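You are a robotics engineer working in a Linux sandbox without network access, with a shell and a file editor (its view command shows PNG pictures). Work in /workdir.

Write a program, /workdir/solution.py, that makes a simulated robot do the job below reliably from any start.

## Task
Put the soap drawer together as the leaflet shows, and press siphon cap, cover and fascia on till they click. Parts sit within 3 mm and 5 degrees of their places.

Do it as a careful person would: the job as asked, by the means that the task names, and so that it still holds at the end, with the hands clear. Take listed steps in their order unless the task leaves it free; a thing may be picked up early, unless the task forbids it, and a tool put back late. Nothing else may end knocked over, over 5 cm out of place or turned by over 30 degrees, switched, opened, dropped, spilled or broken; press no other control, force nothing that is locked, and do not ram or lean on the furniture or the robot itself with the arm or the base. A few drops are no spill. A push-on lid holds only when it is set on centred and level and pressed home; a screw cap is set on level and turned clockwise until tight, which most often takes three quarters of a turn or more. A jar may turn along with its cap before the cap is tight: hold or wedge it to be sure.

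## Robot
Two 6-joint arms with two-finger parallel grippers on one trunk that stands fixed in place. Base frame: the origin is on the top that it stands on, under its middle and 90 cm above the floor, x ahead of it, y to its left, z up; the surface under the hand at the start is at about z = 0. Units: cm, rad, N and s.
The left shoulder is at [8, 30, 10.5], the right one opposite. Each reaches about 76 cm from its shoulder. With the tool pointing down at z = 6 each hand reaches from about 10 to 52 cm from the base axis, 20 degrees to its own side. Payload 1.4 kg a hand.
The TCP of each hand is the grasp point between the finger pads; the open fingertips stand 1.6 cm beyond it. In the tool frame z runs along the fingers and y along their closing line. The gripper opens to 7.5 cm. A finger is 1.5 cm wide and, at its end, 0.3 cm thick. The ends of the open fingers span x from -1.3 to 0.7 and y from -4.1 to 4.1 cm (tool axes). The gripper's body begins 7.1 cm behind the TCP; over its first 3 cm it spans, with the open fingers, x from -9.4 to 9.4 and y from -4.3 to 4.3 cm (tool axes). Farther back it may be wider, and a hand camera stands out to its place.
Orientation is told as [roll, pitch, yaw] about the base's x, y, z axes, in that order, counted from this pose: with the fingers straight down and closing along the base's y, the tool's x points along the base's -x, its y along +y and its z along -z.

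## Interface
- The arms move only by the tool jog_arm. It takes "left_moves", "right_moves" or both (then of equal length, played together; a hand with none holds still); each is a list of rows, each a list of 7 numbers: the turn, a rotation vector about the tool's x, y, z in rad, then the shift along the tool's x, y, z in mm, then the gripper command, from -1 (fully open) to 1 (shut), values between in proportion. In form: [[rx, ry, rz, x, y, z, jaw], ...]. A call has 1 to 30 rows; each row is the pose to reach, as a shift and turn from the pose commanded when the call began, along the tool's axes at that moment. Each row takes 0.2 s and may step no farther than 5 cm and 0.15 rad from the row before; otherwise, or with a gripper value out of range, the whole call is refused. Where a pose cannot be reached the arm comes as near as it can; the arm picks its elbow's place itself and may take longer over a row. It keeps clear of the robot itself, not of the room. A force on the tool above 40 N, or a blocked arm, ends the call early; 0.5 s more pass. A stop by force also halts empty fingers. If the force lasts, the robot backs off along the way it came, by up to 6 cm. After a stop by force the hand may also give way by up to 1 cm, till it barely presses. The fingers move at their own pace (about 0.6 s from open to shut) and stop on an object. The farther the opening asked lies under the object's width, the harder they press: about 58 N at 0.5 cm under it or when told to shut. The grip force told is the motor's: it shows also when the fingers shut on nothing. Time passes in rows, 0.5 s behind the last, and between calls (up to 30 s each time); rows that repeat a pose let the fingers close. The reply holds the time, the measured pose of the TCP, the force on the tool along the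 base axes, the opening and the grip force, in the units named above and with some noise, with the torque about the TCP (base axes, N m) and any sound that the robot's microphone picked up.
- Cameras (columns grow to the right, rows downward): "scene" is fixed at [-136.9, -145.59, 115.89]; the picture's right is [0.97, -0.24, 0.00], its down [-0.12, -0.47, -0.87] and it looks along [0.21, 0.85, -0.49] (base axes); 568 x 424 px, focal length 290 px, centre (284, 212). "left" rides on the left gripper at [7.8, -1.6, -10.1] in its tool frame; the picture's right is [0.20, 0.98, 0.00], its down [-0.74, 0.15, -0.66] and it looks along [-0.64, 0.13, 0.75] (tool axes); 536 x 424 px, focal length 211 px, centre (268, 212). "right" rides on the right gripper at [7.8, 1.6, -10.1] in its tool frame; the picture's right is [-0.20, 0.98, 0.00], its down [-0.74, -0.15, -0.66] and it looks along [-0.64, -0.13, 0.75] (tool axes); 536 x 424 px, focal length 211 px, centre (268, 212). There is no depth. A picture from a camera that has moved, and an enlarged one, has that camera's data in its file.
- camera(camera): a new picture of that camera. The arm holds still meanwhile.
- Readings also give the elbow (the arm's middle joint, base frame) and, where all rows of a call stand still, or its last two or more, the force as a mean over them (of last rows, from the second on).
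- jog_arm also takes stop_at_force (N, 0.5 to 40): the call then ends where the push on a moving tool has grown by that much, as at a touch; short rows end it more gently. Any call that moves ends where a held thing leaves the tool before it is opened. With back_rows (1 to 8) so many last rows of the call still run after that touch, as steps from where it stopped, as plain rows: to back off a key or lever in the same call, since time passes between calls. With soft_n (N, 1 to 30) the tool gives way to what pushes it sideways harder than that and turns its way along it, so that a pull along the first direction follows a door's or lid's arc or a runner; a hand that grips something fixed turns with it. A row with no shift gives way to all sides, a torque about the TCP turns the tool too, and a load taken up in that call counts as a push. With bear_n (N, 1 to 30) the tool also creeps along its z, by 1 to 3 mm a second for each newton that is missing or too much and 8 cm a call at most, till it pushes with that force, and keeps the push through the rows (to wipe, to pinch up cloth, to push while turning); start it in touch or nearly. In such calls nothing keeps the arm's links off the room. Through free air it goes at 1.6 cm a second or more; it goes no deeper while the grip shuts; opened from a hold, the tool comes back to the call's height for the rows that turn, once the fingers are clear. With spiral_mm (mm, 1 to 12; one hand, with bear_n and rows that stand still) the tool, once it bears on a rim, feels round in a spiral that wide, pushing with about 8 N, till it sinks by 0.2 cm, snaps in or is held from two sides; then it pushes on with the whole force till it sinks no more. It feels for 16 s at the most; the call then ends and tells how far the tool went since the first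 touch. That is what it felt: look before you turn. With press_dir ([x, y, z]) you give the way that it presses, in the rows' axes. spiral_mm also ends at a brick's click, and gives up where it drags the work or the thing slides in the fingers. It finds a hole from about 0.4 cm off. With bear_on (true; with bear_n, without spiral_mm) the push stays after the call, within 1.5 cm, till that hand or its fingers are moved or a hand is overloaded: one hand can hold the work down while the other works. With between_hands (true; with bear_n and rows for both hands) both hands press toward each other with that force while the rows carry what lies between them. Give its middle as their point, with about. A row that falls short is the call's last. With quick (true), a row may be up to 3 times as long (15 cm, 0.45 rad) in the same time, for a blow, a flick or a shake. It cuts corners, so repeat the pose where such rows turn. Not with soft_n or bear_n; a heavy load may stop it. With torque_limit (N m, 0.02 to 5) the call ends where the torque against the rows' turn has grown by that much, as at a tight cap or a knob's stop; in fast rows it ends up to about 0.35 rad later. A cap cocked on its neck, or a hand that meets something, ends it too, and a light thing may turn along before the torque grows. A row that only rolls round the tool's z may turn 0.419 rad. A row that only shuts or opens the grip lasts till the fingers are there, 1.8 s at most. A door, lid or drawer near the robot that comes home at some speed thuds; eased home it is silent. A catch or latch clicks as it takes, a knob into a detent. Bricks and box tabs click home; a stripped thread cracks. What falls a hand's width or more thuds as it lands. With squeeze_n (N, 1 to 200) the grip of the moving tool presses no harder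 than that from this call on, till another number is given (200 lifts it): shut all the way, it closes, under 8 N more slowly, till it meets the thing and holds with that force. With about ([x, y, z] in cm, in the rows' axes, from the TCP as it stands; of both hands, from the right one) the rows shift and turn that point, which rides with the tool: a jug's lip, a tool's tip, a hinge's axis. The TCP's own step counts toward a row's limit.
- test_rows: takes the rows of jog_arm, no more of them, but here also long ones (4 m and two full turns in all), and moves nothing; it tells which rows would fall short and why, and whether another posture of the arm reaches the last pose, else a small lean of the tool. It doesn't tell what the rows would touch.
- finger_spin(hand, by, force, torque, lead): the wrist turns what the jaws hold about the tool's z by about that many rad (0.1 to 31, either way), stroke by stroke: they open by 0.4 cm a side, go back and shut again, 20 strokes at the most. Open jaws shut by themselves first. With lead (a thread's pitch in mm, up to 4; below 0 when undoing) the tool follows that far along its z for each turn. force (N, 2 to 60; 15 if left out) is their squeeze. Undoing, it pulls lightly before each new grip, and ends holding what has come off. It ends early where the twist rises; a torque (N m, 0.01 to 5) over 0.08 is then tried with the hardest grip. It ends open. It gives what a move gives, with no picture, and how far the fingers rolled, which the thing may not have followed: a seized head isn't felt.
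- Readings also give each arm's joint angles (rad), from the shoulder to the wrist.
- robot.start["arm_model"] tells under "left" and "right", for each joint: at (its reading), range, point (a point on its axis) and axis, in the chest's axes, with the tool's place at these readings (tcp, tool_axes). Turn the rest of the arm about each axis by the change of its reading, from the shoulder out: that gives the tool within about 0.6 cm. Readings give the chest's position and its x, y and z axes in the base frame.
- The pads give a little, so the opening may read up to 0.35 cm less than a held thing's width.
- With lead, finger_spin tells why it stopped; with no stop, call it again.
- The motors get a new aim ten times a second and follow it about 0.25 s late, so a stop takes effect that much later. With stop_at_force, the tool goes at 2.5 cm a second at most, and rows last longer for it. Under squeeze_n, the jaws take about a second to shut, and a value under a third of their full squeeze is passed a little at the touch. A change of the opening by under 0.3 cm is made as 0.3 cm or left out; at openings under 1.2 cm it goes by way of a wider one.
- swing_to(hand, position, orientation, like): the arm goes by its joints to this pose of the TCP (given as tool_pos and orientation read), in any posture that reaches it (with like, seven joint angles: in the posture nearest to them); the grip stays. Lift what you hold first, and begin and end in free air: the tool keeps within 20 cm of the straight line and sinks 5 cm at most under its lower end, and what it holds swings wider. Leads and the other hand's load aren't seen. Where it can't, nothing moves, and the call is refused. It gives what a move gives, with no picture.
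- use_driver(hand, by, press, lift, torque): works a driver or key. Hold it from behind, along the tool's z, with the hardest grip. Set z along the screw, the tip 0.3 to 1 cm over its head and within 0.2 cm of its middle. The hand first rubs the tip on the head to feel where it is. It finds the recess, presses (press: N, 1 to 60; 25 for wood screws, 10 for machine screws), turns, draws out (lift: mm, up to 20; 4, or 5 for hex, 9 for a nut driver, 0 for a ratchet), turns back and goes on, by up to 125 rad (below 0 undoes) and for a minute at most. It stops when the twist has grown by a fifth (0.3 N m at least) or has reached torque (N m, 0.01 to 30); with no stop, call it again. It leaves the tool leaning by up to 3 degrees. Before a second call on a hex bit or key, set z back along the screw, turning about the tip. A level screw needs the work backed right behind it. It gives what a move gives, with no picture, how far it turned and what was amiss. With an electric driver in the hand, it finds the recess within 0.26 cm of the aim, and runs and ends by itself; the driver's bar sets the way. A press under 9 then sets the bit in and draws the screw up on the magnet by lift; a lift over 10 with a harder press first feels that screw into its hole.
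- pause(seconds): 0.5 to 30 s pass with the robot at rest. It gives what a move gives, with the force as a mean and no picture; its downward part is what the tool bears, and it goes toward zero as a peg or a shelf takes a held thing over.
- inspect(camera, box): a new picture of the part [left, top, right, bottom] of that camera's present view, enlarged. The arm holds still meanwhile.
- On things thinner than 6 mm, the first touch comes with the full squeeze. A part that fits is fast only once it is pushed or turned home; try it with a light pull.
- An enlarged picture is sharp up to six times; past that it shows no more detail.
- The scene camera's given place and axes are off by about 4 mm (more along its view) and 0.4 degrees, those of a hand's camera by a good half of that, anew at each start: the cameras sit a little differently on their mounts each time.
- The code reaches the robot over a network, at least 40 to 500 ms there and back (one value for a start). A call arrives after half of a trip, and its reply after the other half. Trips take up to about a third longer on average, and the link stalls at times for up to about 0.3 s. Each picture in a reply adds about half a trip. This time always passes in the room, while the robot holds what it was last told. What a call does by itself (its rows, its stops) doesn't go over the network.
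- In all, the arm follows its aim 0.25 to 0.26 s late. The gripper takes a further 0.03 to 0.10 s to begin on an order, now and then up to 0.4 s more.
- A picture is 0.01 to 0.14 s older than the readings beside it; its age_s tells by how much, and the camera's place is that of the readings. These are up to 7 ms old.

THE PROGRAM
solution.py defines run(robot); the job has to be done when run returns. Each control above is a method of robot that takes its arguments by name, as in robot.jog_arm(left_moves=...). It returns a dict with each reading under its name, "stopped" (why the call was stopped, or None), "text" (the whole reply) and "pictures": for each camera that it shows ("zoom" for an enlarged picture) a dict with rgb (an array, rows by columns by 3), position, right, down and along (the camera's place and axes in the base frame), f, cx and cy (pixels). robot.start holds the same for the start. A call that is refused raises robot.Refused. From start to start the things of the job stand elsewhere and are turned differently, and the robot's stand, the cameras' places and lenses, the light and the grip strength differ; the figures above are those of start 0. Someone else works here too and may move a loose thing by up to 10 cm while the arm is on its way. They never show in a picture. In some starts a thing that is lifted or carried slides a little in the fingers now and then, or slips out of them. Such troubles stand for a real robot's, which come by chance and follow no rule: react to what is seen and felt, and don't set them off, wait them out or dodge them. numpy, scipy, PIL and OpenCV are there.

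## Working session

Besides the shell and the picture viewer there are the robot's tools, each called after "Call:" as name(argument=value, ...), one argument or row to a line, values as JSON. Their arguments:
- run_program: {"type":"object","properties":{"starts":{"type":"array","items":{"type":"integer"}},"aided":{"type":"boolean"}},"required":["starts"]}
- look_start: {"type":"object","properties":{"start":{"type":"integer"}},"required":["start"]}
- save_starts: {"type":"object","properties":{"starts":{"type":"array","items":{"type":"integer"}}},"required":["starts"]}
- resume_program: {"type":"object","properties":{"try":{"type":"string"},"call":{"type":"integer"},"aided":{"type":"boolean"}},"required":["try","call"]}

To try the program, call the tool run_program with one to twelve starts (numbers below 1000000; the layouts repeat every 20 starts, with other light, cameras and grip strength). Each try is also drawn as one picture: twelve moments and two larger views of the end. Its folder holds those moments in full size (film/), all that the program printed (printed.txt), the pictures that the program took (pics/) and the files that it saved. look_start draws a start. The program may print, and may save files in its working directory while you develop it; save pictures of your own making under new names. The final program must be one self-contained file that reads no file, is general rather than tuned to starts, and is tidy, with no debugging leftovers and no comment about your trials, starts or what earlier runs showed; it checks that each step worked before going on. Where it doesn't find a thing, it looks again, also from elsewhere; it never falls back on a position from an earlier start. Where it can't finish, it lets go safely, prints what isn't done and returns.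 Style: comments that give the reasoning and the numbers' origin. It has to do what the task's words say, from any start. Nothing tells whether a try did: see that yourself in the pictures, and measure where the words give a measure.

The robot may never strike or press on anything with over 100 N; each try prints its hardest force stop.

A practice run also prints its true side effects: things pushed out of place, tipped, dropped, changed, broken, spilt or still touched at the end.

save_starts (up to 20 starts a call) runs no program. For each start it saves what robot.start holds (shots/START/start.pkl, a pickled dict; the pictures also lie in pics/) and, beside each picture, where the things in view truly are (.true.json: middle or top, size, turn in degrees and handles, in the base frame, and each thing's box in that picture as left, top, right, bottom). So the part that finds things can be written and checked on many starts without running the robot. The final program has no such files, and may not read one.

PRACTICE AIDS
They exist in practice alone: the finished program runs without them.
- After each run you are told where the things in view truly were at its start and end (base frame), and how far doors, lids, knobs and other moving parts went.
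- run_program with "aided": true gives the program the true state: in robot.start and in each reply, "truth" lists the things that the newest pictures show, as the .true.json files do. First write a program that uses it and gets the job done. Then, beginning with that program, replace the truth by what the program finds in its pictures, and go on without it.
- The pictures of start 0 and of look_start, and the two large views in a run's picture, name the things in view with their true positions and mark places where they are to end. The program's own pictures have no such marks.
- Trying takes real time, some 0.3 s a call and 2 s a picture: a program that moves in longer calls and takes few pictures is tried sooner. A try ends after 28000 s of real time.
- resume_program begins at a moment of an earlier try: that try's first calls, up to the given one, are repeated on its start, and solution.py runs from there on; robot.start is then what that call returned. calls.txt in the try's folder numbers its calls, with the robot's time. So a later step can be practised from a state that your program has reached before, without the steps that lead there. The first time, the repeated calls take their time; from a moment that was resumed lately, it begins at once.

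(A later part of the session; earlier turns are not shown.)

View /workdir/view/a.png

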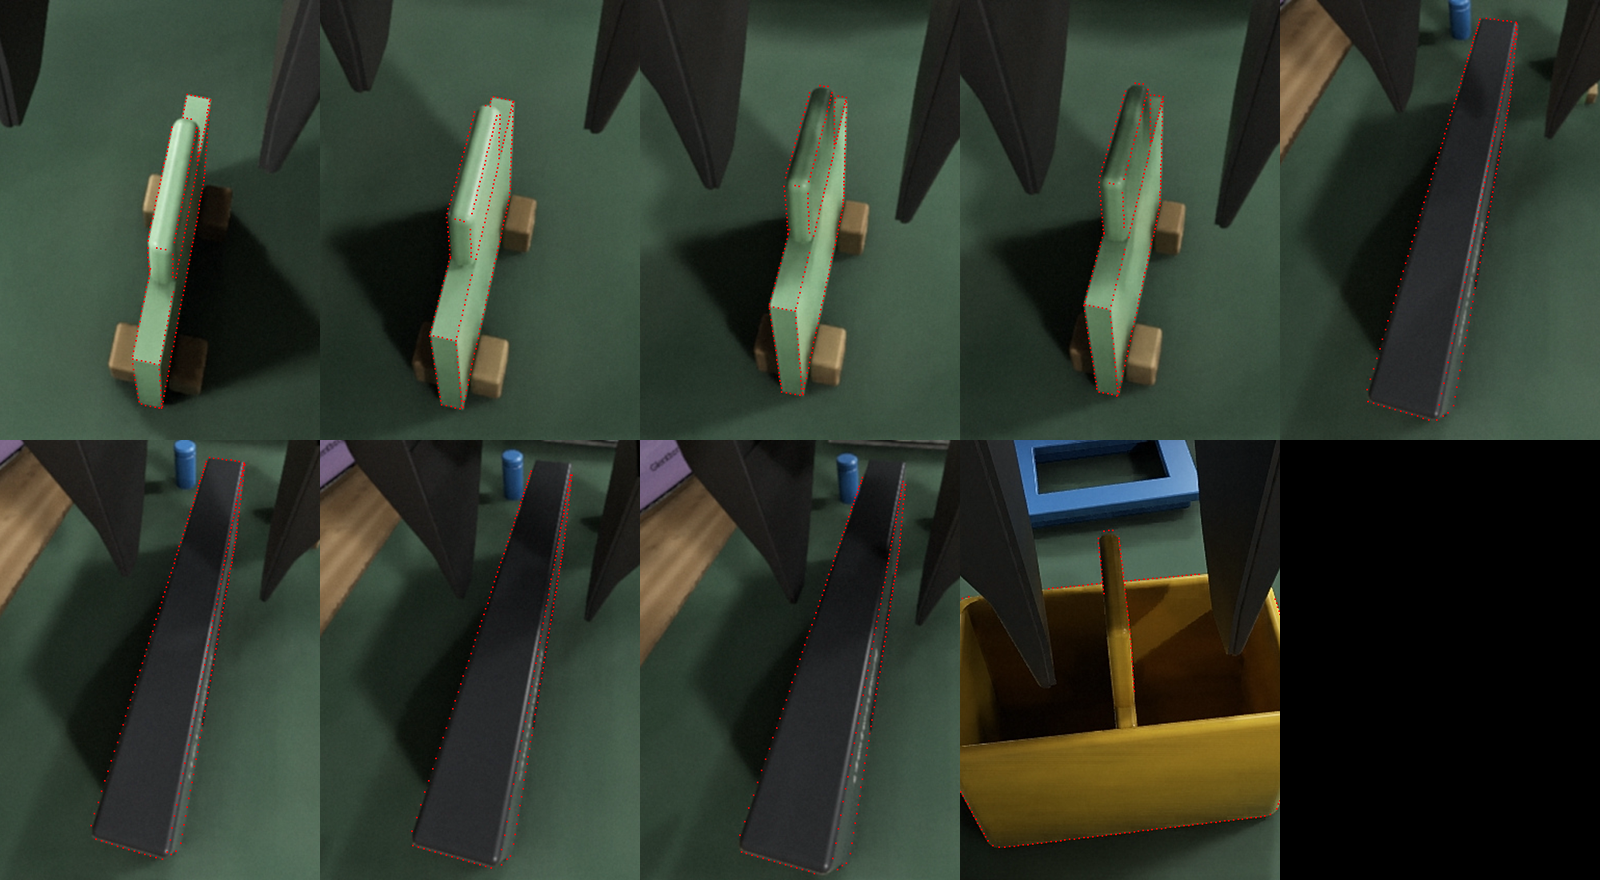

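```bash
cd /workdir && ls -la . src tools && cat build.sh && cat src/a_head.py src/b_shape.py src/c_parts.py
```

```text
.:
total 92
drwxr-xr-x 10 agent agent  4096 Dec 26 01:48 .
drwxr-xr-x 22 root  root   4096 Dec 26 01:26 ..
drwxr-xr-x  2 agent agent  4096 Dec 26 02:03 __pycache__
-rwxr-xr-x  1 agent agent   238 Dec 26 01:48 build.sh
drwxr-xr-x  2 agent agent  4096 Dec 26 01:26 pics
drwxr-xr-x 13 agent agent  4096 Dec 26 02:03 runs
drwxr-xr-x 22 agent agent  4096 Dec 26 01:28 shots
-rw-r--r--  1 agent agent 47270 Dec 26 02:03 solution.py
drwxr-xr-x  2 agent agent  4096 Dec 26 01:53 src
drwxr-xr-x  3 agent agent  4096 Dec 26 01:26 start0
drwxr-xr-x  2 agent agent  4096 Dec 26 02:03 tools
drwxr-xr-x  2 agent agent  4096 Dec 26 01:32 view

src:
total 64
drwxr-xr-x  2 agent agent  4096 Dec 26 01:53 .
drwxr-xr-x 10 agent agent  4096 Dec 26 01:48 ..
-rw-r--r--  1 agent agent  1634 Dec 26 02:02 a_head.py
-rw-r--r--  1 agent agent  6898 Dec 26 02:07 b_shape.py
-rw-r--r--  1 agent agent  2879 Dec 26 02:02 c_parts.py
-rw-r--r--  1 agent agent 10909 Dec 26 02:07 d_vision.py
-rw-r--r--  1 agent agent  9477 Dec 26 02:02 e_hand.py
-rw-r--r--  1 agent agent 13718 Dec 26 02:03 f_job.py

tools:
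total 120
drwxr-xr-x  2 agent agent 4096 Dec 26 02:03 .
drwxr-xr-x 10 agent agent 4096 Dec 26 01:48 ..
-rw-r--r--  1 agent agent 1482 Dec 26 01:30 base.py
-rw-r--r--  1 agent agent 2901 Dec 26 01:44 cal2.py
-rw-r--r--  1 agent agent 2731 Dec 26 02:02 dev_tail.py
-rw-r--r--  1 agent agent 1400 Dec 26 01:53 exp1.py
-rw-r--r--  1 agent agent  949 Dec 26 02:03 exp2.py
-rw-r--r--  1 agent agent 1132 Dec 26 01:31 exp_head.py
-rw-r--r--  1 agent agent  832 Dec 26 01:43 fingcal.py
-rw-r--r--  1 agent agent 1051 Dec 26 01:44 fingcal2.py
-rw-r--r--  1 agent agent 5164 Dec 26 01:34 geo.py
-rw-r--r--  1 agent agent  988 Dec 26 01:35 kin1.py
-rw-r--r--  1 agent agent 2598 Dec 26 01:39 kin2.py
-rw-r--r--  1 agent agent  873 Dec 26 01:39 kin3.py
-rw-r--r--  1 agent agent  770 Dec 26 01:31 leaf.py
-rw-r--r--  1 agent agent  718 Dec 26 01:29 mont.py
-rw-r--r--  1 agent agent 2975 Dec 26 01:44 partcal.py
-rw-r--r--  1 agent agent 3523 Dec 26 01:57 partcal2.py
-rw-r--r--  1 agent agent 3846 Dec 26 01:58 partcal3.py
-rw-r--r--  1 agent agent 3618 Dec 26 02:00 partcal4.py
-rw-r--r--  1 agent agent 2890 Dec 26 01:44 parts.pkl
-rw-r--r--  1 agent agent  599 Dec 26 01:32 show.py
-rw-r--r--  1 agent agent 1136 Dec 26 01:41 tri.py
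-rw-r--r--  1 agent agent 3044 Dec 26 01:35 tub.pkl
-rw-r--r--  1 agent agent 2583 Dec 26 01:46 tub2.pkl
-rw-r--r--  1 agent agent 2226 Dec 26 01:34 tubcal.py
-rw-r--r--  1 agent agent 1990 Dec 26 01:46 tubcal2.py
-rw-r--r--  1 agent agent 3488 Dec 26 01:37 tubfind.py
-rw-r--r--  1 agent agent 2614 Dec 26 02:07 v.py
#!/bin/bash
# usage: build.sh [experiment.py] ; final: build.sh final
cd /workdir
if [ "$1" = final ]; then cat src/[a-z]_*.py > solution.py
else cat src/[a-z]_*.py $1 tools/dev_tail.py > solution.py; fi
python3 -m py_compile solution.py
"""Assemble the soap drawer: siphon cap, cover, gate, bleach insert, fascia (the leaflet's order).

The arms' readings are degrees off, and the fits leave about a millimetre of play, so nothing is
placed by dead reckoning. The outlines of known shapes are fitted to the hand cameras' pictures;
the held part and the tub are seen in the same picture, and the hand is steered by their offset.
Units: cm, rad, N. A pose is a 4 x 4 matrix.
"""
import functools
import itertools

import cv2
import numpy as np
from scipy.optimize import least_squares
from scipy.spatial import ConvexHull
from scipy.spatial.transform import Rotation

# ---------------------------------------------------------------------------------- poses

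DOWN = np.diag([-1.0, 1.0, -1.0])  # the tool's axes at orientation [0, 0, 0]


def pose(shift=(0, 0, 0), turn=(0, 0, 0)):
    """Pose from a shift and a rotation vector or matrix."""
    out = np.eye(4)
    turn = np.asarray(turn, float)
    out[:3, :3] = turn if turn.ndim == 2 else cv2.Rodrigues(turn)[0]
    out[:3, 3] = shift
    return out


def inv(a):
    return pose(-a[:3, :3].T @ a[:3, 3], a[:3, :3].T)


def apply(a, points):
    return np.asarray(points, float) @ a[:3, :3].T + a[:3, 3]


def turn_of(a):
    return Rotation.from_matrix(a[:3, :3]).as_rotvec()


def twist(a):
    """Shift and rotation vector of a pose, as six numbers."""
    return np.r_[a[:3, 3], turn_of(a)]


def yaw_of(a):
    return np.arctan2(a[1, 0] - a[0, 1], a[0, 0] + a[1, 1])


def raised(a, height):
    return pose((0, 0, height)) @ a


def unit(v):
    return v / (np.linalg.norm(v, axis=-1, keepdims=True) + 1e-12)


# ---------------------------------------------------------------------------------- shapes

def box(x0, x1, y0, y1, z0, z1, r=0.0):
    """A convex piece is its corners and the radius by which they are padded (rounded edges)."""
    return np.array(list(itertools.product((x0 + r, x1 - r), (y0 + r, y1 - r), (z0 + r, z1 - r)))), r


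def drum(x, y, profile):
    """An upright round piece from (radius, height) pairs."""
    a = np.arange(32) * np.pi / 16
    return np.concatenate([np.c_[x + r * np.cos(a), y + r * np.sin(a), 0 * a + z] for r, z in profile]), 0.0


def ring(x, y, corner, z, r):
    """Corners of a level rectangle, 2x by 2y with rounded corners, for a piece that is padded by r."""
    a = np.linspace(0, np.pi / 2, 5)
    arc = np.c_[x - corner + (corner - r) * np.cos(a), y - corner + (corner - r) * np.sin(a)]
    return np.array([(*(p * s), z) for s in itertools.product((1, -1), repeat=2) for p in arc])


class Shape:
    """A union of convex pieces."""

    def __init__(self, pieces):
        self.pieces = pieces
        planes = [np.unique(ConvexHull(v).equations.round(6), axis=0) - (0, 0, 0, r) for v, r in pieces]
        self.first = np.cumsum([0] + [len(p) for p in planes[:-1]])
        self.planes = np.concatenate(planes)
        self.low = np.min([v.min(0) - r for v, r in pieces], axis=0)
        self.high = np.max([v.max(0) + r for v, r in pieces], axis=0)
        self.middle = (self.low + self.high) / 2
        self.corners = np.array(list(itertools.product(*zip(self.low, self.high))))

    def gap(self, points):
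        """The least distance of the points (own frame) from the shape, erring low; below 0 inside."""
        return np.maximum.reduceat(points @ self.planes[:, :3].T + self.planes[:, 3], self.first, axis=1).min()

    def skin(self):
        """Points along the pieces' edges and diagonals, about 0.7 cm apart."""
        edges = np.concatenate([v[ConvexHull(v).simplices[:, [0, 1, 1, 2, 2, 0]].reshape(-1, 2)] for v, _ in self.pieces])
        points = np.concatenate([np.linspace(a, b, int(np.linalg.norm(b - a) / 0.7) + 2) for a, b in edges])
        return points[np.unique((points / 0.35).round(), axis=0, return_index=True)[1]]

    def entry(self, seen, rays, grow=0.0):
        """How far each ray of a camera goes till it enters each piece; seen: pose in that camera."""
        normals = self.planes[:, :3] @ seen[:3, :3].T
        slope = rays @ normals.T + 1e-12
        far = (normals @ seen[:3, 3] - self.planes[:, 3] + grow) / slope
        enter = np.maximum.reduceat(np.where(slope < 0, far, -np.inf), self.first, axis=1)
        leave = np.minimum.reduceat(np.where(slope > 0, far, np.inf), self.first, axis=1)
        return np.where((enter < leave) & (leave > 0), enter, np.inf)

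    def creases(self):
        """For each piece, its sharp edges: both ends, and the normals of the two faces."""
        out = []
        for v, _ in self.pieces:
            hull = ConvexHull(v)
            normals = hull.equations[:, :3]
            out.append(np.array([(*v[np.delete(hull.simplices[i], k)], normals[i], normals[j])
                                 for (i, k), j in np.ndenumerate(hull.neighbors)
                                 if i < j and normals[i] @ normals[j] < 0.5]).reshape(-1, 4, 3))
        return out

    def outline(self, seen, picture, others=(), inner=False, creased=False):
        """Visible edge points (camera frame), their outward normals in the picture, and which are creases.

        others: (shape, pose in the camera) of what may hide it. inner: also edges that stand before
        other pieces of the same shape. creased: also edges between two faces that are both in view.
        """
        edges = []  # ends, normal of the plane through the camera, piece, whether a crease
        for k, (corners, r) in enumerate(self.pieces):
            v = apply(seen, corners)
            if v[:, 2].min() < 0.5:
                continue
            a = v[cv2.convexHull((v[:, :2] / v[:, 2:]).astype(np.float32), returnPoints=False)[:, 0]]
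            b = np.roll(a, -1, axis=0)
            side = unit(np.cross(a, b))
            side *= -np.sign(side @ v.mean(0))[:, None]
            edges.append(np.c_[a + r * side, b + r * side, side, np.tile((k, 0), (len(a), 1))])
            if creased:
                ends, faces = apply(seen, self.creases[k][:, :2]), self.creases[k][:, 2:] @ seen[:3, :3].T
                a, b = (ends + r * unit(faces.sum(1, keepdims=True))).transpose(1, 0, 2)
                shown = (np.einsum("ijk,ik->ij", faces, unit(a)) < -0.02).all(1)
                edges.append(np.c_[a, b, unit(np.cross(a, b)), np.tile((k, 1), (len(a), 1))][shown])
        edges = np.concatenate(edges) if edges else np.zeros((0, 11))
        # One point every 4 pixels or so.
        marks = np.r_[0, np.cumsum(np.linalg.norm(np.cross(unit(edges[:, :3]), unit(edges[:, 3:6])), axis=1))] * picture.f / 4
        along = np.arange(0.5, marks[-1])
        index = np.searchsorted(marks, along) - 1
        edges = edges[index]
        points = edges[:, :3] + ((along - marks[index]) / np.diff(marks)[index])[:, None] * (edges[:, 3:6] - edges[:, :3])
        keep = picture.holds(points, 5)
        points, outward, owner, crease = points[keep], edges[keep, 6:9], edges[keep, 9].astype(int), edges[keep, 10] > 0
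        far = np.linalg.norm(points, axis=1)
        # A ray just beside a real edge runs on freely; at a seam it meets the next piece at once.
        own = self.entry(seen, unit(points + 0.08 * outward * ~crease[:, None]))
        own[np.arange(len(owner)), owner] = np.inf
        keep = own.min(1, initial=np.inf) > np.where(crease | inner, far + 0.4, 1e6)
        for shape, at in others:
            keep &= shape.entry(at, unit(points), 0.1).min(1, initial=np.inf) > far - 0.15
        return points[keep], unit(outward[keep, :2]), crease[keep]

    def mask(self, seen, picture):
        out = np.zeros(picture.rgb.shape[:2], np.uint8)
        for corners, _ in self.pieces:
            v = apply(seen, corners)
            if v[:, 2].min() > 0.5:
                hull = cv2.convexHull(np.clip(picture.project(v) * 4, -3e4, 3e4).astype(np.int32))
                cv2.fillConvexPoly(out, hull, 1, shift=2)
        return out > 0


@functools.lru_cache
def fingers(opening, whole=True):
    """The gripper in its tool frame, as measured from its outline; whole=False: the tips only."""
    cuts = [(1.6, -0.42, 0.7, 0.28), (-1.05, -2.66, 0.69, 0.75), (-6.2, -5.5, 1.1, 2.5)]  # z, x from, x to, thickness
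    pieces = [(np.array([(x, side * (opening / 2 + y), z) for z, x0, x1, thick in cuts[k:k + 2]
                         for x in (x0, x1) for y in (0, thick)]), 0.0)
              for side in (1, -1) for k in range(1 + whole)]
    return Shape(pieces + [box(-6.0, 1.5, -7.0, 7.0, -9.0, -5.9)] * whole)


# ---------------------------------------------------------------------------------- the kit
# Sizes were measured by fitting these shapes to enlarged pictures from several sides. Each thing's
# frame lies under its middle, on what it stands on; x runs from the drawer's front to its back.

BOARD = 0.9  # height of the project board's top
RIM = 6.4  # the tub's rim and its floor, over the board
FLOOR = 1.3


class Thing:
    """place: its frame in the tub's when it is home; entry: from how high it is guided there.

    grip: where the middle of the fingertips' end belongs; width: what the fingers hold there.
    """

    def __init__(self, name, colour, pieces, place=(0, 0, 0), entry=0.0, grip=(0, 0, 0), width=0.0, clicks=False):
        self.name, self.colour, self.shape = name, colour, Shape(pieces)
        self.place, self.entry, self.grip, self.width, self.clicks = pose(place), entry, np.array(grip), width, clicks


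def peg(x, y, top):
    return drum(x, y, [(0.41, FLOOR), (0.41, top - 0.15), (0.26, top)])


TUB = Thing("tub", "white", [
    box(-11.2, 11.14, -7.5, 7.5, 0.9, FLOOR, 0.12),  # floor and front ledge
    *(box(-8.81, 11.14, y - 0.15, y + 0.15, 0.9, RIM, 0.12) for y in (-7.35, -2.85, 1.45, 7.35)),
    *(box(x - 0.15, x + 0.15, -7.5, 7.5, 0.9, RIM, 0.12) for x in (-8.66, 10.99)),
    box(2.87, 3.17, -2.85, 1.45, 0.9, RIM, 0.12),  # back wall of the softener cell
    peg(0.5, -0.7, 4.8), peg(-10.04, 5.0, 4.9), peg(-10.04, -5.0, 4.9)])  # siphon tube, fascia pins
CAP = Thing("siphon cap", "blue", [drum(0, 0, [(0.8, 0), (0.85, 0.05), (0.85, 3.73), (0.74, 3.9)])],
            place=(0.5, -0.7, 1.5), entry=3.3, grip=(0, 0, 2.7), width=1.7, clicks=True)
COVER = Thing("softener cover", "blue", [
    box(-6, -5, -2.3, 2.3, 0.6, 0.9), box(-0.6, 6, -2.3, 2.3, 0.6, 0.9),  # the plate around its window
    box(-6, 6, 1.3, 2.3, 0.6, 0.9), box(-6, 6, -2.3, -1.3, 0.6, 0.9),
    box(-5.6, 5.6, 1.5, 1.9, 0, 0.7), box(-5.6, 5.6, -1.9, -1.5, 0, 0.7),  # rails
    box(3.15, 3.65, -1.4, 1.4, 0.7, 2.6, 0.15)],  # tab
    place=(-2.82, -0.7, RIM - 0.6), entry=0.6, grip=(3.4, 0, 1.2), width=0.5, clicks=True)
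GATE = Thing("liquid gate", "mint", [
    (np.r_[box(-0.25, 0.25, -2.7, 2.7, 0.15, 4.8)[0], box(-0.16, 0.16, -2.61, 2.61, 0, 1)[0]], 0.0),
    box(-0.25, 0.25, -1.28, 1.28, 4.6, 6.75, 0.15)],
    place=(5.12, 4.4, FLOOR), entry=5.1, grip=(0, 0, 5.3), width=0.5)
INSERT = Thing("bleach insert", "yellow", [
    (np.r_[ring(3.41, 1.91, 0.38, 0.125, 0.125), ring(3.5, 2.0, 0.38, 4.25, 0.125)], 0.125),
    box(-0.2, 0.2, -1.37, 1.37, 4.2, 6.55, 0.1)],
    place=(-4.9, -5.1, FLOOR), entry=5.4, grip=(0, 0, 5.1), width=0.4)
FASCIA = Thing("drawer fascia", "black", [box(-1.1, 1.1, -8.5, 8.5, 0, 7.4, 0.12)],
               place=(-10.04, 0, FLOOR), entry=5.1, grip=(0, 0, 5.0), width=2.2, clicks=True)
PARTS = (CAP, COVER, GATE, INSERT, FASCIA)
```

```bash
cd /workdir && cat src/d_vision.py
```

```text
# ---------------------------------------------------------------------------------- pictures

def ramp(value, low, high):
    return np.clip((value - low) / (high - low), 0, 1)


def balance(data):
    """Gains that give the green board one colour, whatever the light and the camera; None if it isn't in view."""
    picture = Picture(data)
    board = picture.rgb[picture.cue("green") > 0.7]
    return (62, 80, 64) / np.median(board, axis=0) if len(board) > 8000 else None


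class Picture:
    def __init__(self, data, gains=None):
        self.rgb = cv2.GaussianBlur(np.float32(data["rgb"] * (1 if gains is None else gains)), (0, 0), 0.7)
        self.f = data["f"]
        self.centre = np.array([data["cx"], data["cy"]]) - 0.5  # pixel indices name pixel centres
        self.size = np.array(self.rgb.shape[1::-1])
        self.cues = {}

    def project(self, points):
        return self.centre + self.f * points[..., :2] / np.maximum(points[..., 2:], 1e-3)

    def ray(self, pixel):
        return unit(np.r_[(np.asarray(pixel) - self.centre) / self.f, 1])

    def holds(self, points, margin=0):
        at = self.project(points)
        return ((at > margin) & (at < self.size - 1 - margin)).all(-1)

    def cue(self, colour):
        """From 0 to 1: how well each pixel has that colour. Ratios of channels hardly change with the light."""
        if colour not in self.cues:
            r, g, b = np.log(cv2.GaussianBlur(self.rgb, (0, 0), 0.8) + 8).transpose(2, 0, 1)
            green = np.minimum(g - r, g - b + 0.06)
            if colour == "blue":
                out = ramp(b - r, 0.35, 0.75) * ramp(b - g, 0.0, 0.2)
            elif colour == "yellow":
                out = ramp(g - b, 0.4, 0.85) * ramp(r - g, -0.12, 0.0)
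            elif colour == "green":
                out = ramp(green, 0.05, 0.15) * ramp(b - g, 0.1, 0.0)
            elif colour == "mint":  # the board's hue, but about twice as bright
                out = ramp(green, 0.03, 0.12) * ramp(b - g, 0.1, 0.0) * (0.4 + 0.6 * ramp(g, 4.5, 5.15))
            else:  # black
                out = ramp(g - (r + b) / 2, 0.16, 0.06) * ramp(r - b, 0.3, 0.15) * ramp(g, 5.1, 4.6) * ramp(b - r, 0.6, 0.4)
            self.cues[colour] = out.astype(np.float32)
        return self.cues[colour]

    def edges(self, at, normals, crease, reach, colour):
        """Along each normal, the three clearest edges of a thing of that colour: how far off, and how clear."""
        steps = np.arange(-reach - 2, reach + 2.01, 0.5)
        line = at[:, None] + steps[None, :, None] * normals[:, None]
        across = normals[:, None, ::-1] * (1, -1)

        def sample(image):
            return sum(cv2.remap(image, (line + k * across).astype(np.float32), None, cv2.INTER_CUBIC,
                                 borderMode=cv2.BORDER_REPLICATE) for k in (-1.5, 0, 1.5)) / 3

        rgb = sample(self.rgb)
        drop = rgb[:, 3:-5] - rgb[:, 5:-3]
        if colour == "white":  # the rim is brighter than what lies behind it
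            sharp = drop.mean(2)
            clear = ramp(sharp, 1.5, 12)
        else:
            sharp = np.linalg.norm(drop, axis=2)
            cue = sample(self.cue(colour))
            inside, outside = cue[:, :-8], cue[:, 8:]
            clear = ramp(sharp, 1.5, 8) * np.where(crease[:, None], 0.7 * ramp(np.maximum(inside, outside), 0.5, 0.9),
                                                   ramp(inside - outside, 0.03, 0.35))
        before, here, after = sharp[:, :-2], sharp[:, 1:-1], sharp[:, 2:]
        clear = clear[:, 1:-1] * ((here > before) & (here >= after))
        peak = steps[5:-5] + np.clip((before - after) / (4 * np.minimum(before - 2 * here + after, -1e-6)), -0.3, 0.3)
        best = np.argsort(-clear * np.abs(here) ** 0.3, axis=1)[:, :3]
        return np.take_along_axis(peak, best, 1), np.take_along_axis(clear, best, 1)


def fit(pictures, shape, colour, seen, spread, slack, others=(), prior=None, about=None):
    """Fit a shape's edges to pictures from one camera pose.

    seen: first guess of its pose in the camera, good to about slack cm. prior (or that guess) is
    believed within spread, six deviations along and about the shape's axes, at about or its middle.
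    Returns the pose, the share of the edges that are met in the picture, and the number of such points.
    """
    middle = pose(shape.middle if about is None else about)
    prior, now = (seen if prior is None else prior) @ middle, seen @ middle
    belief = 1 / np.square(spread)
    scatter = np.minimum(spread, slack / 2 / np.repeat([1, np.linalg.norm(shape.high - shape.middle)], 3))
    dice = np.random.default_rng(0)
    for level, tries in ((1.0, 60), (0.4, 30), (0.15, 8), (0.0, 1), (0.0, 1)):
        found = []
        for picture in pictures:
            # The gate and the fascia are seen edge on, where a shaded face may hide their true outline.
            points, normals, crease = shape.outline(now @ inv(middle), picture, others, colour == "white", colour in ("mint", "black"))
            if len(points):
                reach = np.ceil(np.clip(level * slack * picture.f / np.median(points[:, 2]), 2.5, 50))
                slope = picture.f * np.c_[normals, -(points[:, :2] * normals).sum(1) / points[:, 2]] / points[:, 2:] @ now[:3, :3]
                found.append(np.c_[slope, np.cross(apply(inv(now), points), slope), np.full(len(points), reach),
                                   np.hstack(picture.edges(picture.project(points), normals, crease, reach, colour))])
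        if not found:
            return seen, 0.0, 0
        slope, reach, offsets, clear = np.split(np.concatenate(found), [6, 7, 10], axis=1)
        pull = twist(inv(now) @ prior)
        # Edges run close beside each other, so several starts settle side by side and the best is kept.
        steps = level * scatter * dice.normal(size=(tries, 6)) * (np.arange(tries) > 1)[:, None]
        tolerance = np.where(np.arange(tries) % 10, 0.1, 0.3)[:, None, None] * reach
        for narrow in (1, 1, 0.8, 0.6, 0.45, 0.3, 0.2):
            miss = offsets - (steps @ slope.T)[..., None]
            like = clear / (1 + (miss / np.maximum(narrow * tolerance, 0.7)) ** 2)
            # Neighbouring points err alike, so each counts as good to only 1.5 pixels.
            weight, aim = like.max(2) / 1.5 ** 2, offsets[np.arange(len(slope)), like.argmax(2)]
            steps = np.linalg.solve(weight[:, None] * slope.T @ slope + np.diag(belief),
                                    (weight * aim @ slope + belief * pull)[..., None])[..., 0]
        miss = offsets - (steps @ slope.T)[..., None]
        best = np.argmax((clear / (1 + (miss / 1.5) ** 2)).max(2).sum(1) - (belief * (steps - pull) ** 2).sum(1))
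        now = now @ pose(steps[best, :3], steps[best, 3:])
    # A shape that has slid along its long edges still lies on most of them, so the share is taken for
    # the direction in the picture that is held worst.
    hit = ((np.abs(miss[best]) < 1.2) & (clear > 0.2)).any(1)
    hold = unit((slope[:, :3] @ now[:3, :3].T)[:, :2])
    share = np.linalg.eigvals(np.linalg.solve(hold.T @ hold + np.eye(2), hold[hit].T @ hold[hit])).real.min()
    return now @ inv(middle), share, int(hit.sum())


def upright(at):
    return pose((at[0, 3], at[1, 3], BOARD), (0, 0, yaw_of(at)))


def tub_guesses(picture, eye, tilts):
    """Likely poses of the tub in the camera: the pattern of its rims, matched in the rims' plane."""
    cell, cells, inner = 0.3, 200, 88
    pattern = np.zeros((4, inner, inner), np.float32)  # brightness falls toward +y, -y, +x, -x

    def index(value):
        return int(round(value / cell + inner / 2))

    for k, y in ((0, 7.5), (0, 1.6), (0, -2.7), (0, -7.2), (1, 7.2), (1, 1.3), (1, -3.0), (1, -7.5)):
        pattern[k, index(-8.8):index(11.1), index(y)] = 1
    for k, x, y0, y1 in ((2, 11.1, -7.5, 7.5), (2, -8.5, -7.5, 7.5), (2, 3.2, -2.7, 1.3), (3, 10.8, -7.5, 7.5), (3, 2.9, -2.7, 1.3)):
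        pattern[k, index(x), index(y0):index(y1)] = 1
    grey = np.log(picture.rgb.min(2) + 20)
    lens = np.array([[picture.f, 0, picture.centre[0]], [0, picture.f, picture.centre[1]], [0, 0, 1]])
    grid = np.array([[cell, 0, -cells * cell / 2], [0, cell, -cells * cell / 2], [0, 0, 1]])
    ahead = eye[:2, 3] + 16 * unit(eye[:2, 2])  # the middle of what the camera sees of the board
    guesses = []
    for a, b, yaw in itertools.product(tilts, tilts, np.radians(np.arange(-33, 34, 3))):
        plane = inv(pose(eye[:3, 3], pose(turn=(a, b, 0))[:3, :3] @ eye[:3, :3])) @ pose((*ahead, BOARD + RIM), (0, 0, yaw))
        flat = cv2.warpPerspective(grey, lens @ plane[:3, [1, 0, 3]] @ grid, (cells, cells),
                                   flags=cv2.INTER_LINEAR | cv2.WARP_INVERSE_MAP, borderMode=cv2.BORDER_REPLICATE)
        dx, dy = np.gradient(flat)
        match = sum(cv2.matchTemplate(cv2.dilate(np.clip(slope, 0, 0.12), np.ones((1, 3) if k < 2 else (3, 1))),
                                      pattern[k], cv2.TM_CCORR) for k, slope in enumerate((-dy, dy, -dx, dx)))
        best = np.array(np.unravel_index(match.argmax(), match.shape))
        guesses.append((match.max(), plane @ pose((*((best + (inner - cells) / 2) * cell), -RIM))))
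    return [seen for _, seen in sorted(guesses, key=lambda g: -g[0])[:4]]


def part_guesses(picture, eye, part, others):
    """Likely poses of a part in the camera: its silhouette, laid over each patch of its colour."""
    shape = part.shape
    free = ~cv2.dilate(np.uint8(np.any([s.mask(at, picture) for s, at in others], axis=0)), np.ones((5, 5))).astype(bool)
    patches = cv2.morphologyEx(np.uint8((picture.cue(part.colour) > 0.7) & free), cv2.MORPH_OPEN, np.ones((2, 2)))
    count, labels, stats, centres = cv2.connectedComponentsWithStats(cv2.dilate(patches, np.ones((3, 3))))

    def on_board(pixel):
        ray = eye[:3, :3] @ picture.ray(pixel)
        return eye[:2, 3] + ray[:2] * (BOARD + shape.middle[2] - eye[2, 3]) / min(ray[2], -0.05)

    guesses = []
    for k in range(1, count):
        aim = on_board(centres[k])
        if stats[k, 4] < 60 or not 12 < aim[0] < 52 or np.linalg.norm(aim - eye[:2, 3]) > 36:
            continue
        patch = (labels == k) & (patches > 0)
        for yaw in [0] if part is CAP else np.radians(np.arange(-45, 46, 9)):
            at = pose((*aim, BOARD), (0, 0, yaw))
            for _ in range(4):
                seen = inv(eye) @ at
                mask = shape.mask(seen, picture) & free
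                moments = cv2.moments(np.uint8(mask), True)
                if not 0.3 < moments["m00"] / stats[k, 4] < 5:
                    break
                at[:2, 3] += aim - on_board(np.array([moments["m10"], moments["m01"]]) / moments["m00"])
            else:
                guesses.append(((mask & patch).sum() / (mask | patch).sum(), seen))
    return [seen for overlap, seen in sorted(guesses, key=lambda g: -g[0])[:4] if overlap > 0.35]
```

```bash
cd /workdir && cat src/e_hand.py
```

```text
# ---------------------------------------------------------------------------------- the arms

OPEN = 7.5
JOINTS = [0, 1, 3, 4, 5, 6]  # the third of the seven readings is no joint


class Trouble(Exception):
    """A step did not work out."""


class Hand:
    """One arm. Its poses are in the board's true frame: the readings, corrected by joint offsets."""

    def __init__(self, robot, side, readings):
        self.robot, self.side, self.readings = robot, side, readings
        model = robot.start["arm_model"][side]
        chest = pose(robot.start["chest position"], np.transpose(robot.start["chest axes"]))
        self.zero = np.array(model["at"])[JOINTS]
        self.limits = np.array(model["range"])[JOINTS]
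        self.points = apply(chest, np.array(model["point"])[JOINTS])
        self.axes = unit(np.array(model["axis"])[JOINTS] @ chest[:3, :3].T)
        self.home = chest @ pose(model["tcp"], Rotation.from_matrix(np.transpose(model["tool_axes"])).as_matrix())
        camera = robot.start["pictures"][side]
        axes = Rotation.from_matrix(np.transpose([camera[k] for k in ("right", "down", "along")])).as_matrix()
        self.mount = inv(self.read_pose()) @ pose(camera["position"], axes)  # the camera in the tool's frame
        self.gains = balance(camera)
        self.offsets = np.zeros(6)
        self.jaw = -1.0
        self.part = None  # what it holds, and that part's pose in the tool's frame
        self.held = None

    # -- kinematics

    def read(self, name):
        return self.readings[f"{self.side}_{name}"]

    def read_pose(self):
        return pose(self.read("tool_pos"), Rotation.from_euler("xyz", self.read("orientation")).as_matrix() @ DOWN)

    def joints(self):
        return np.array(self.read("joint angles"))[JOINTS]

    def forward(self, joints, slope=False):
        chain, axes, points = np.eye(4), [], []
        for axis, point, angle in zip(self.axes, self.points, joints - self.zero):
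            axes.append(chain[:3, :3] @ axis)
            points.append(chain[:3, :3] @ point + chain[:3, 3])
            link = pose(turn=axis * angle)
            link[:3, 3] = point - link[:3, :3] @ point
            chain = chain @ link
        tool = chain @ self.home
        return (tool, np.c_[np.cross(axes, tool[:3, 3] - points), axes].T) if slope else tool

    def azimuth(self, point):
        return np.arctan2(*(point[:2] - self.points[0, :2])[::-1])

    def solve(self, target, joints=None):
        """Joint readings that put the tool at target, and the least room (rad) left to a joint's end."""
        if joints is None:  # elbow up, tool down, facing the target
            joints = np.array([self.azimuth(target[:3, 3]) * self.axes[0, 2], 0.4, 1.4, 1.3, 1.57, 0.0])
        scale = np.array([1, 1, 1, 20, 20, 20])  # a turn counts as a shift at 20 cm
        for _ in range(30):
            tool, slope = self.forward(joints + self.offsets, True)
            miss = scale * np.r_[target[:3, 3] - tool[:3, 3], turn_of(target @ inv(tool))]
            if np.abs(miss).max() < 0.003:
                joints[5] = (joints[5] + np.pi) % (2 * np.pi) - np.pi
                return joints, np.minimum(joints - self.limits[:, 0], self.limits[:, 1] - joints).min()
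            slope = scale[:, None] * slope
            step = np.linalg.solve(slope.T @ slope + 0.3 * np.eye(6), slope.T @ miss)
            joints = joints + step * min(1, 0.5 / np.abs(step).max())
        return joints, -1.0

    def leaned(self, target, joints=None):
        """Like solve; but where the wrist can't point down that high, the tool leans outward."""
        azimuth = self.azimuth(target[:3, 3])
        for lean in np.arange(0, 1.0, 0.04):
            turn = pose(turn=(lean * np.sin(azimuth), -lean * np.cos(azimuth), 0))[:3, :3]
            found, room = self.solve(pose(target[:3, 3], turn @ target[:3, :3]), None if joints is None else joints.copy())
            if room > -1 and self.limits[3, 1] - found[3] > 0.04:
                return np.clip(found, self.limits[:, 0] + 0.03, self.limits[:, 1] - 0.03)
        raise Trouble(f"the {self.side} hand can't reach {target[:3, 3].round()}")

    def tool(self, joints=None, read=None):
        """The tool's true pose. The read pose is finer than the joint readings, so it is kept as the base."""
        joints, read = (self.joints(), self.read_pose()) if joints is None else (joints, read)
        return self.forward(joints + self.offsets) @ inv(self.forward(joints)) @ read

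    def eye(self):
        return self.tool() @ self.mount

    def gripper(self):
        """The gripper's shape and its pose in the camera."""
        return fingers(round(self.read("opening"), 1)), inv(self.mount)

    # -- moving

    def jog(self, rows, **options):
        reply = self.robot.jog_arm(**{f"{self.side}_moves": [[float(v) for v in row] for row in rows]}, **options)
        self.readings.update(reply)
        return reply

    def follow(self, steps, **options):
        """Go through a list of joint readings, and let the arm settle at the last."""
        before = self.read_pose()
        steps = [self.forward(joints) for joints in steps]
        steps.append(steps[-1])
        for first in range(0, len(steps), 30):
            rows = [inv(before) @ step for step in steps[first:first + 30]]
            reply = self.jog([[*turn_of(row), *row[:3, 3] * 10, self.jaw] for row in rows], **options)
            if reply["stopped"]:
                break
            before = before @ rows[-1]
        return reply

    def line(self, targets, pace=2.0):
        """Joint readings along straight lines through the targets, at most pace cm apart."""
        steps = [self.joints()]
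        here = self.tool()
        for target in targets:
            start, end = steps[-1], self.leaned(target)
            count = max(np.linalg.norm(target[:3, 3] - here[:3, 3]) / pace, np.abs(end - start)[[0, 4, 5]].sum() / 0.11,
                        np.linalg.norm(turn_of(inv(here) @ self.forward(end + self.offsets))) / 0.11)
            for share in np.linspace(0, 1, int(count) + 2)[1:-1]:
                # The turn follows the joints, so that the wrist goes round the way it can.
                joints = start + share * (end - start)
                point = here[:3, 3] + share * (target[:3, 3] - here[:3, 3])
                steps.append(self.leaned(pose(point, self.forward(joints + self.offsets)[:3, :3]), joints))
            steps.append(end)
            here = self.forward(end + self.offsets)
        return steps[1:]

    def move(self, *targets, pace=2.0, **options):
        return self.follow(self.line(targets, pace), **options)

    def grip(self, opening):
        self.jaw = float(np.clip(1 - 2 * opening / OPEN, -1, 1))
        return self.jog([[0, 0, 0, 0, 0, 0, self.jaw]] * 2)

    # -- seeing

    def look(self, points=None, margin=0.0):
        """A picture; enlarged so that it just holds these points (camera frame) and margin cm more."""
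        if points is not None:
            camera = self.robot.start["pictures"][self.side]
            size = np.array(camera["rgb"].shape[1::-1])
            depth = np.maximum(points[:, 2:], 2)
            at = (camera["cx"], camera["cy"]) + camera["f"] * points[:, :2] / depth
            low = np.clip((at - margin * camera["f"] / depth).min(0), 0, size)
            high = np.clip((at + margin * camera["f"] / depth).max(0), 0, size)
            span = np.ceil(size * max(((high - low) / size).max(), 1 / 5.9))  # sharp up to six times
            if span[0] < 0.9 * size[0]:
                corner = np.clip((low + high - span) // 2, 0, size - span)
                reply = self.robot.inspect(camera=self.side, box=[int(v) for v in (*corner, *(corner + span))])
                return Picture(reply["pictures"]["zoom"], self.gains)
        data = self.robot.camera(camera=self.side)["pictures"][self.side]
        if self.gains is None:
            self.gains = balance(data)
        return Picture(data, self.gains)

    def find_fingertips(self):
        """The camera sits a few millimetres off on its mount; the fingertips in its picture tell by how much."""
        tips, seen = fingers(self.read("opening"), whole=False), inv(self.mount)
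        picture = self.look(apply(seen, [(0.7, y, z) for y in (-4.2, 4.2) for z in (0, 1.6)]), 0.8)
        seen, share, _ = fit([picture], tips, "black", seen, [0.5] * 3 + [1e-4] * 3, 0.6)
        if share > 0.4:
            self.mount = inv(seen)
        return share > 0.4

    def calibrate(self, groups):
        """Joint offsets under which the tub stands level, and still within each group of views.

        A view is (joint readings, read tool pose, the tub's pose in the camera). Returns the worst miss.
        """
        def misses(x):
            self.offsets = x[:6]
            errors = [twist(inv(pose((*at[:2], BOARD), (0, 0, at[2]))) @ self.tool(joints, read) @ self.mount @ seen)
                      for at, views in zip(x[6:].reshape(-1, 3), groups) for joints, read, seen in views]
            # Views agree to about 0.06 cm and 0.004 rad; the offsets are a few degrees.
            return np.r_[(np.array(errors) / ([0.06] * 3 + [0.004] * 3)).ravel(), x[:6] / 0.03]

        tubs = [self.tool(*views[0][:2]) @ self.mount @ views[0][2] for views in groups]
        result = least_squares(misses, np.r_[self.offsets, np.ravel([(*t[:2, 3], yaw_of(t)) for t in tubs])], x_scale="jac")
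        return np.abs(misses(result.x)[:-6]).max()
```

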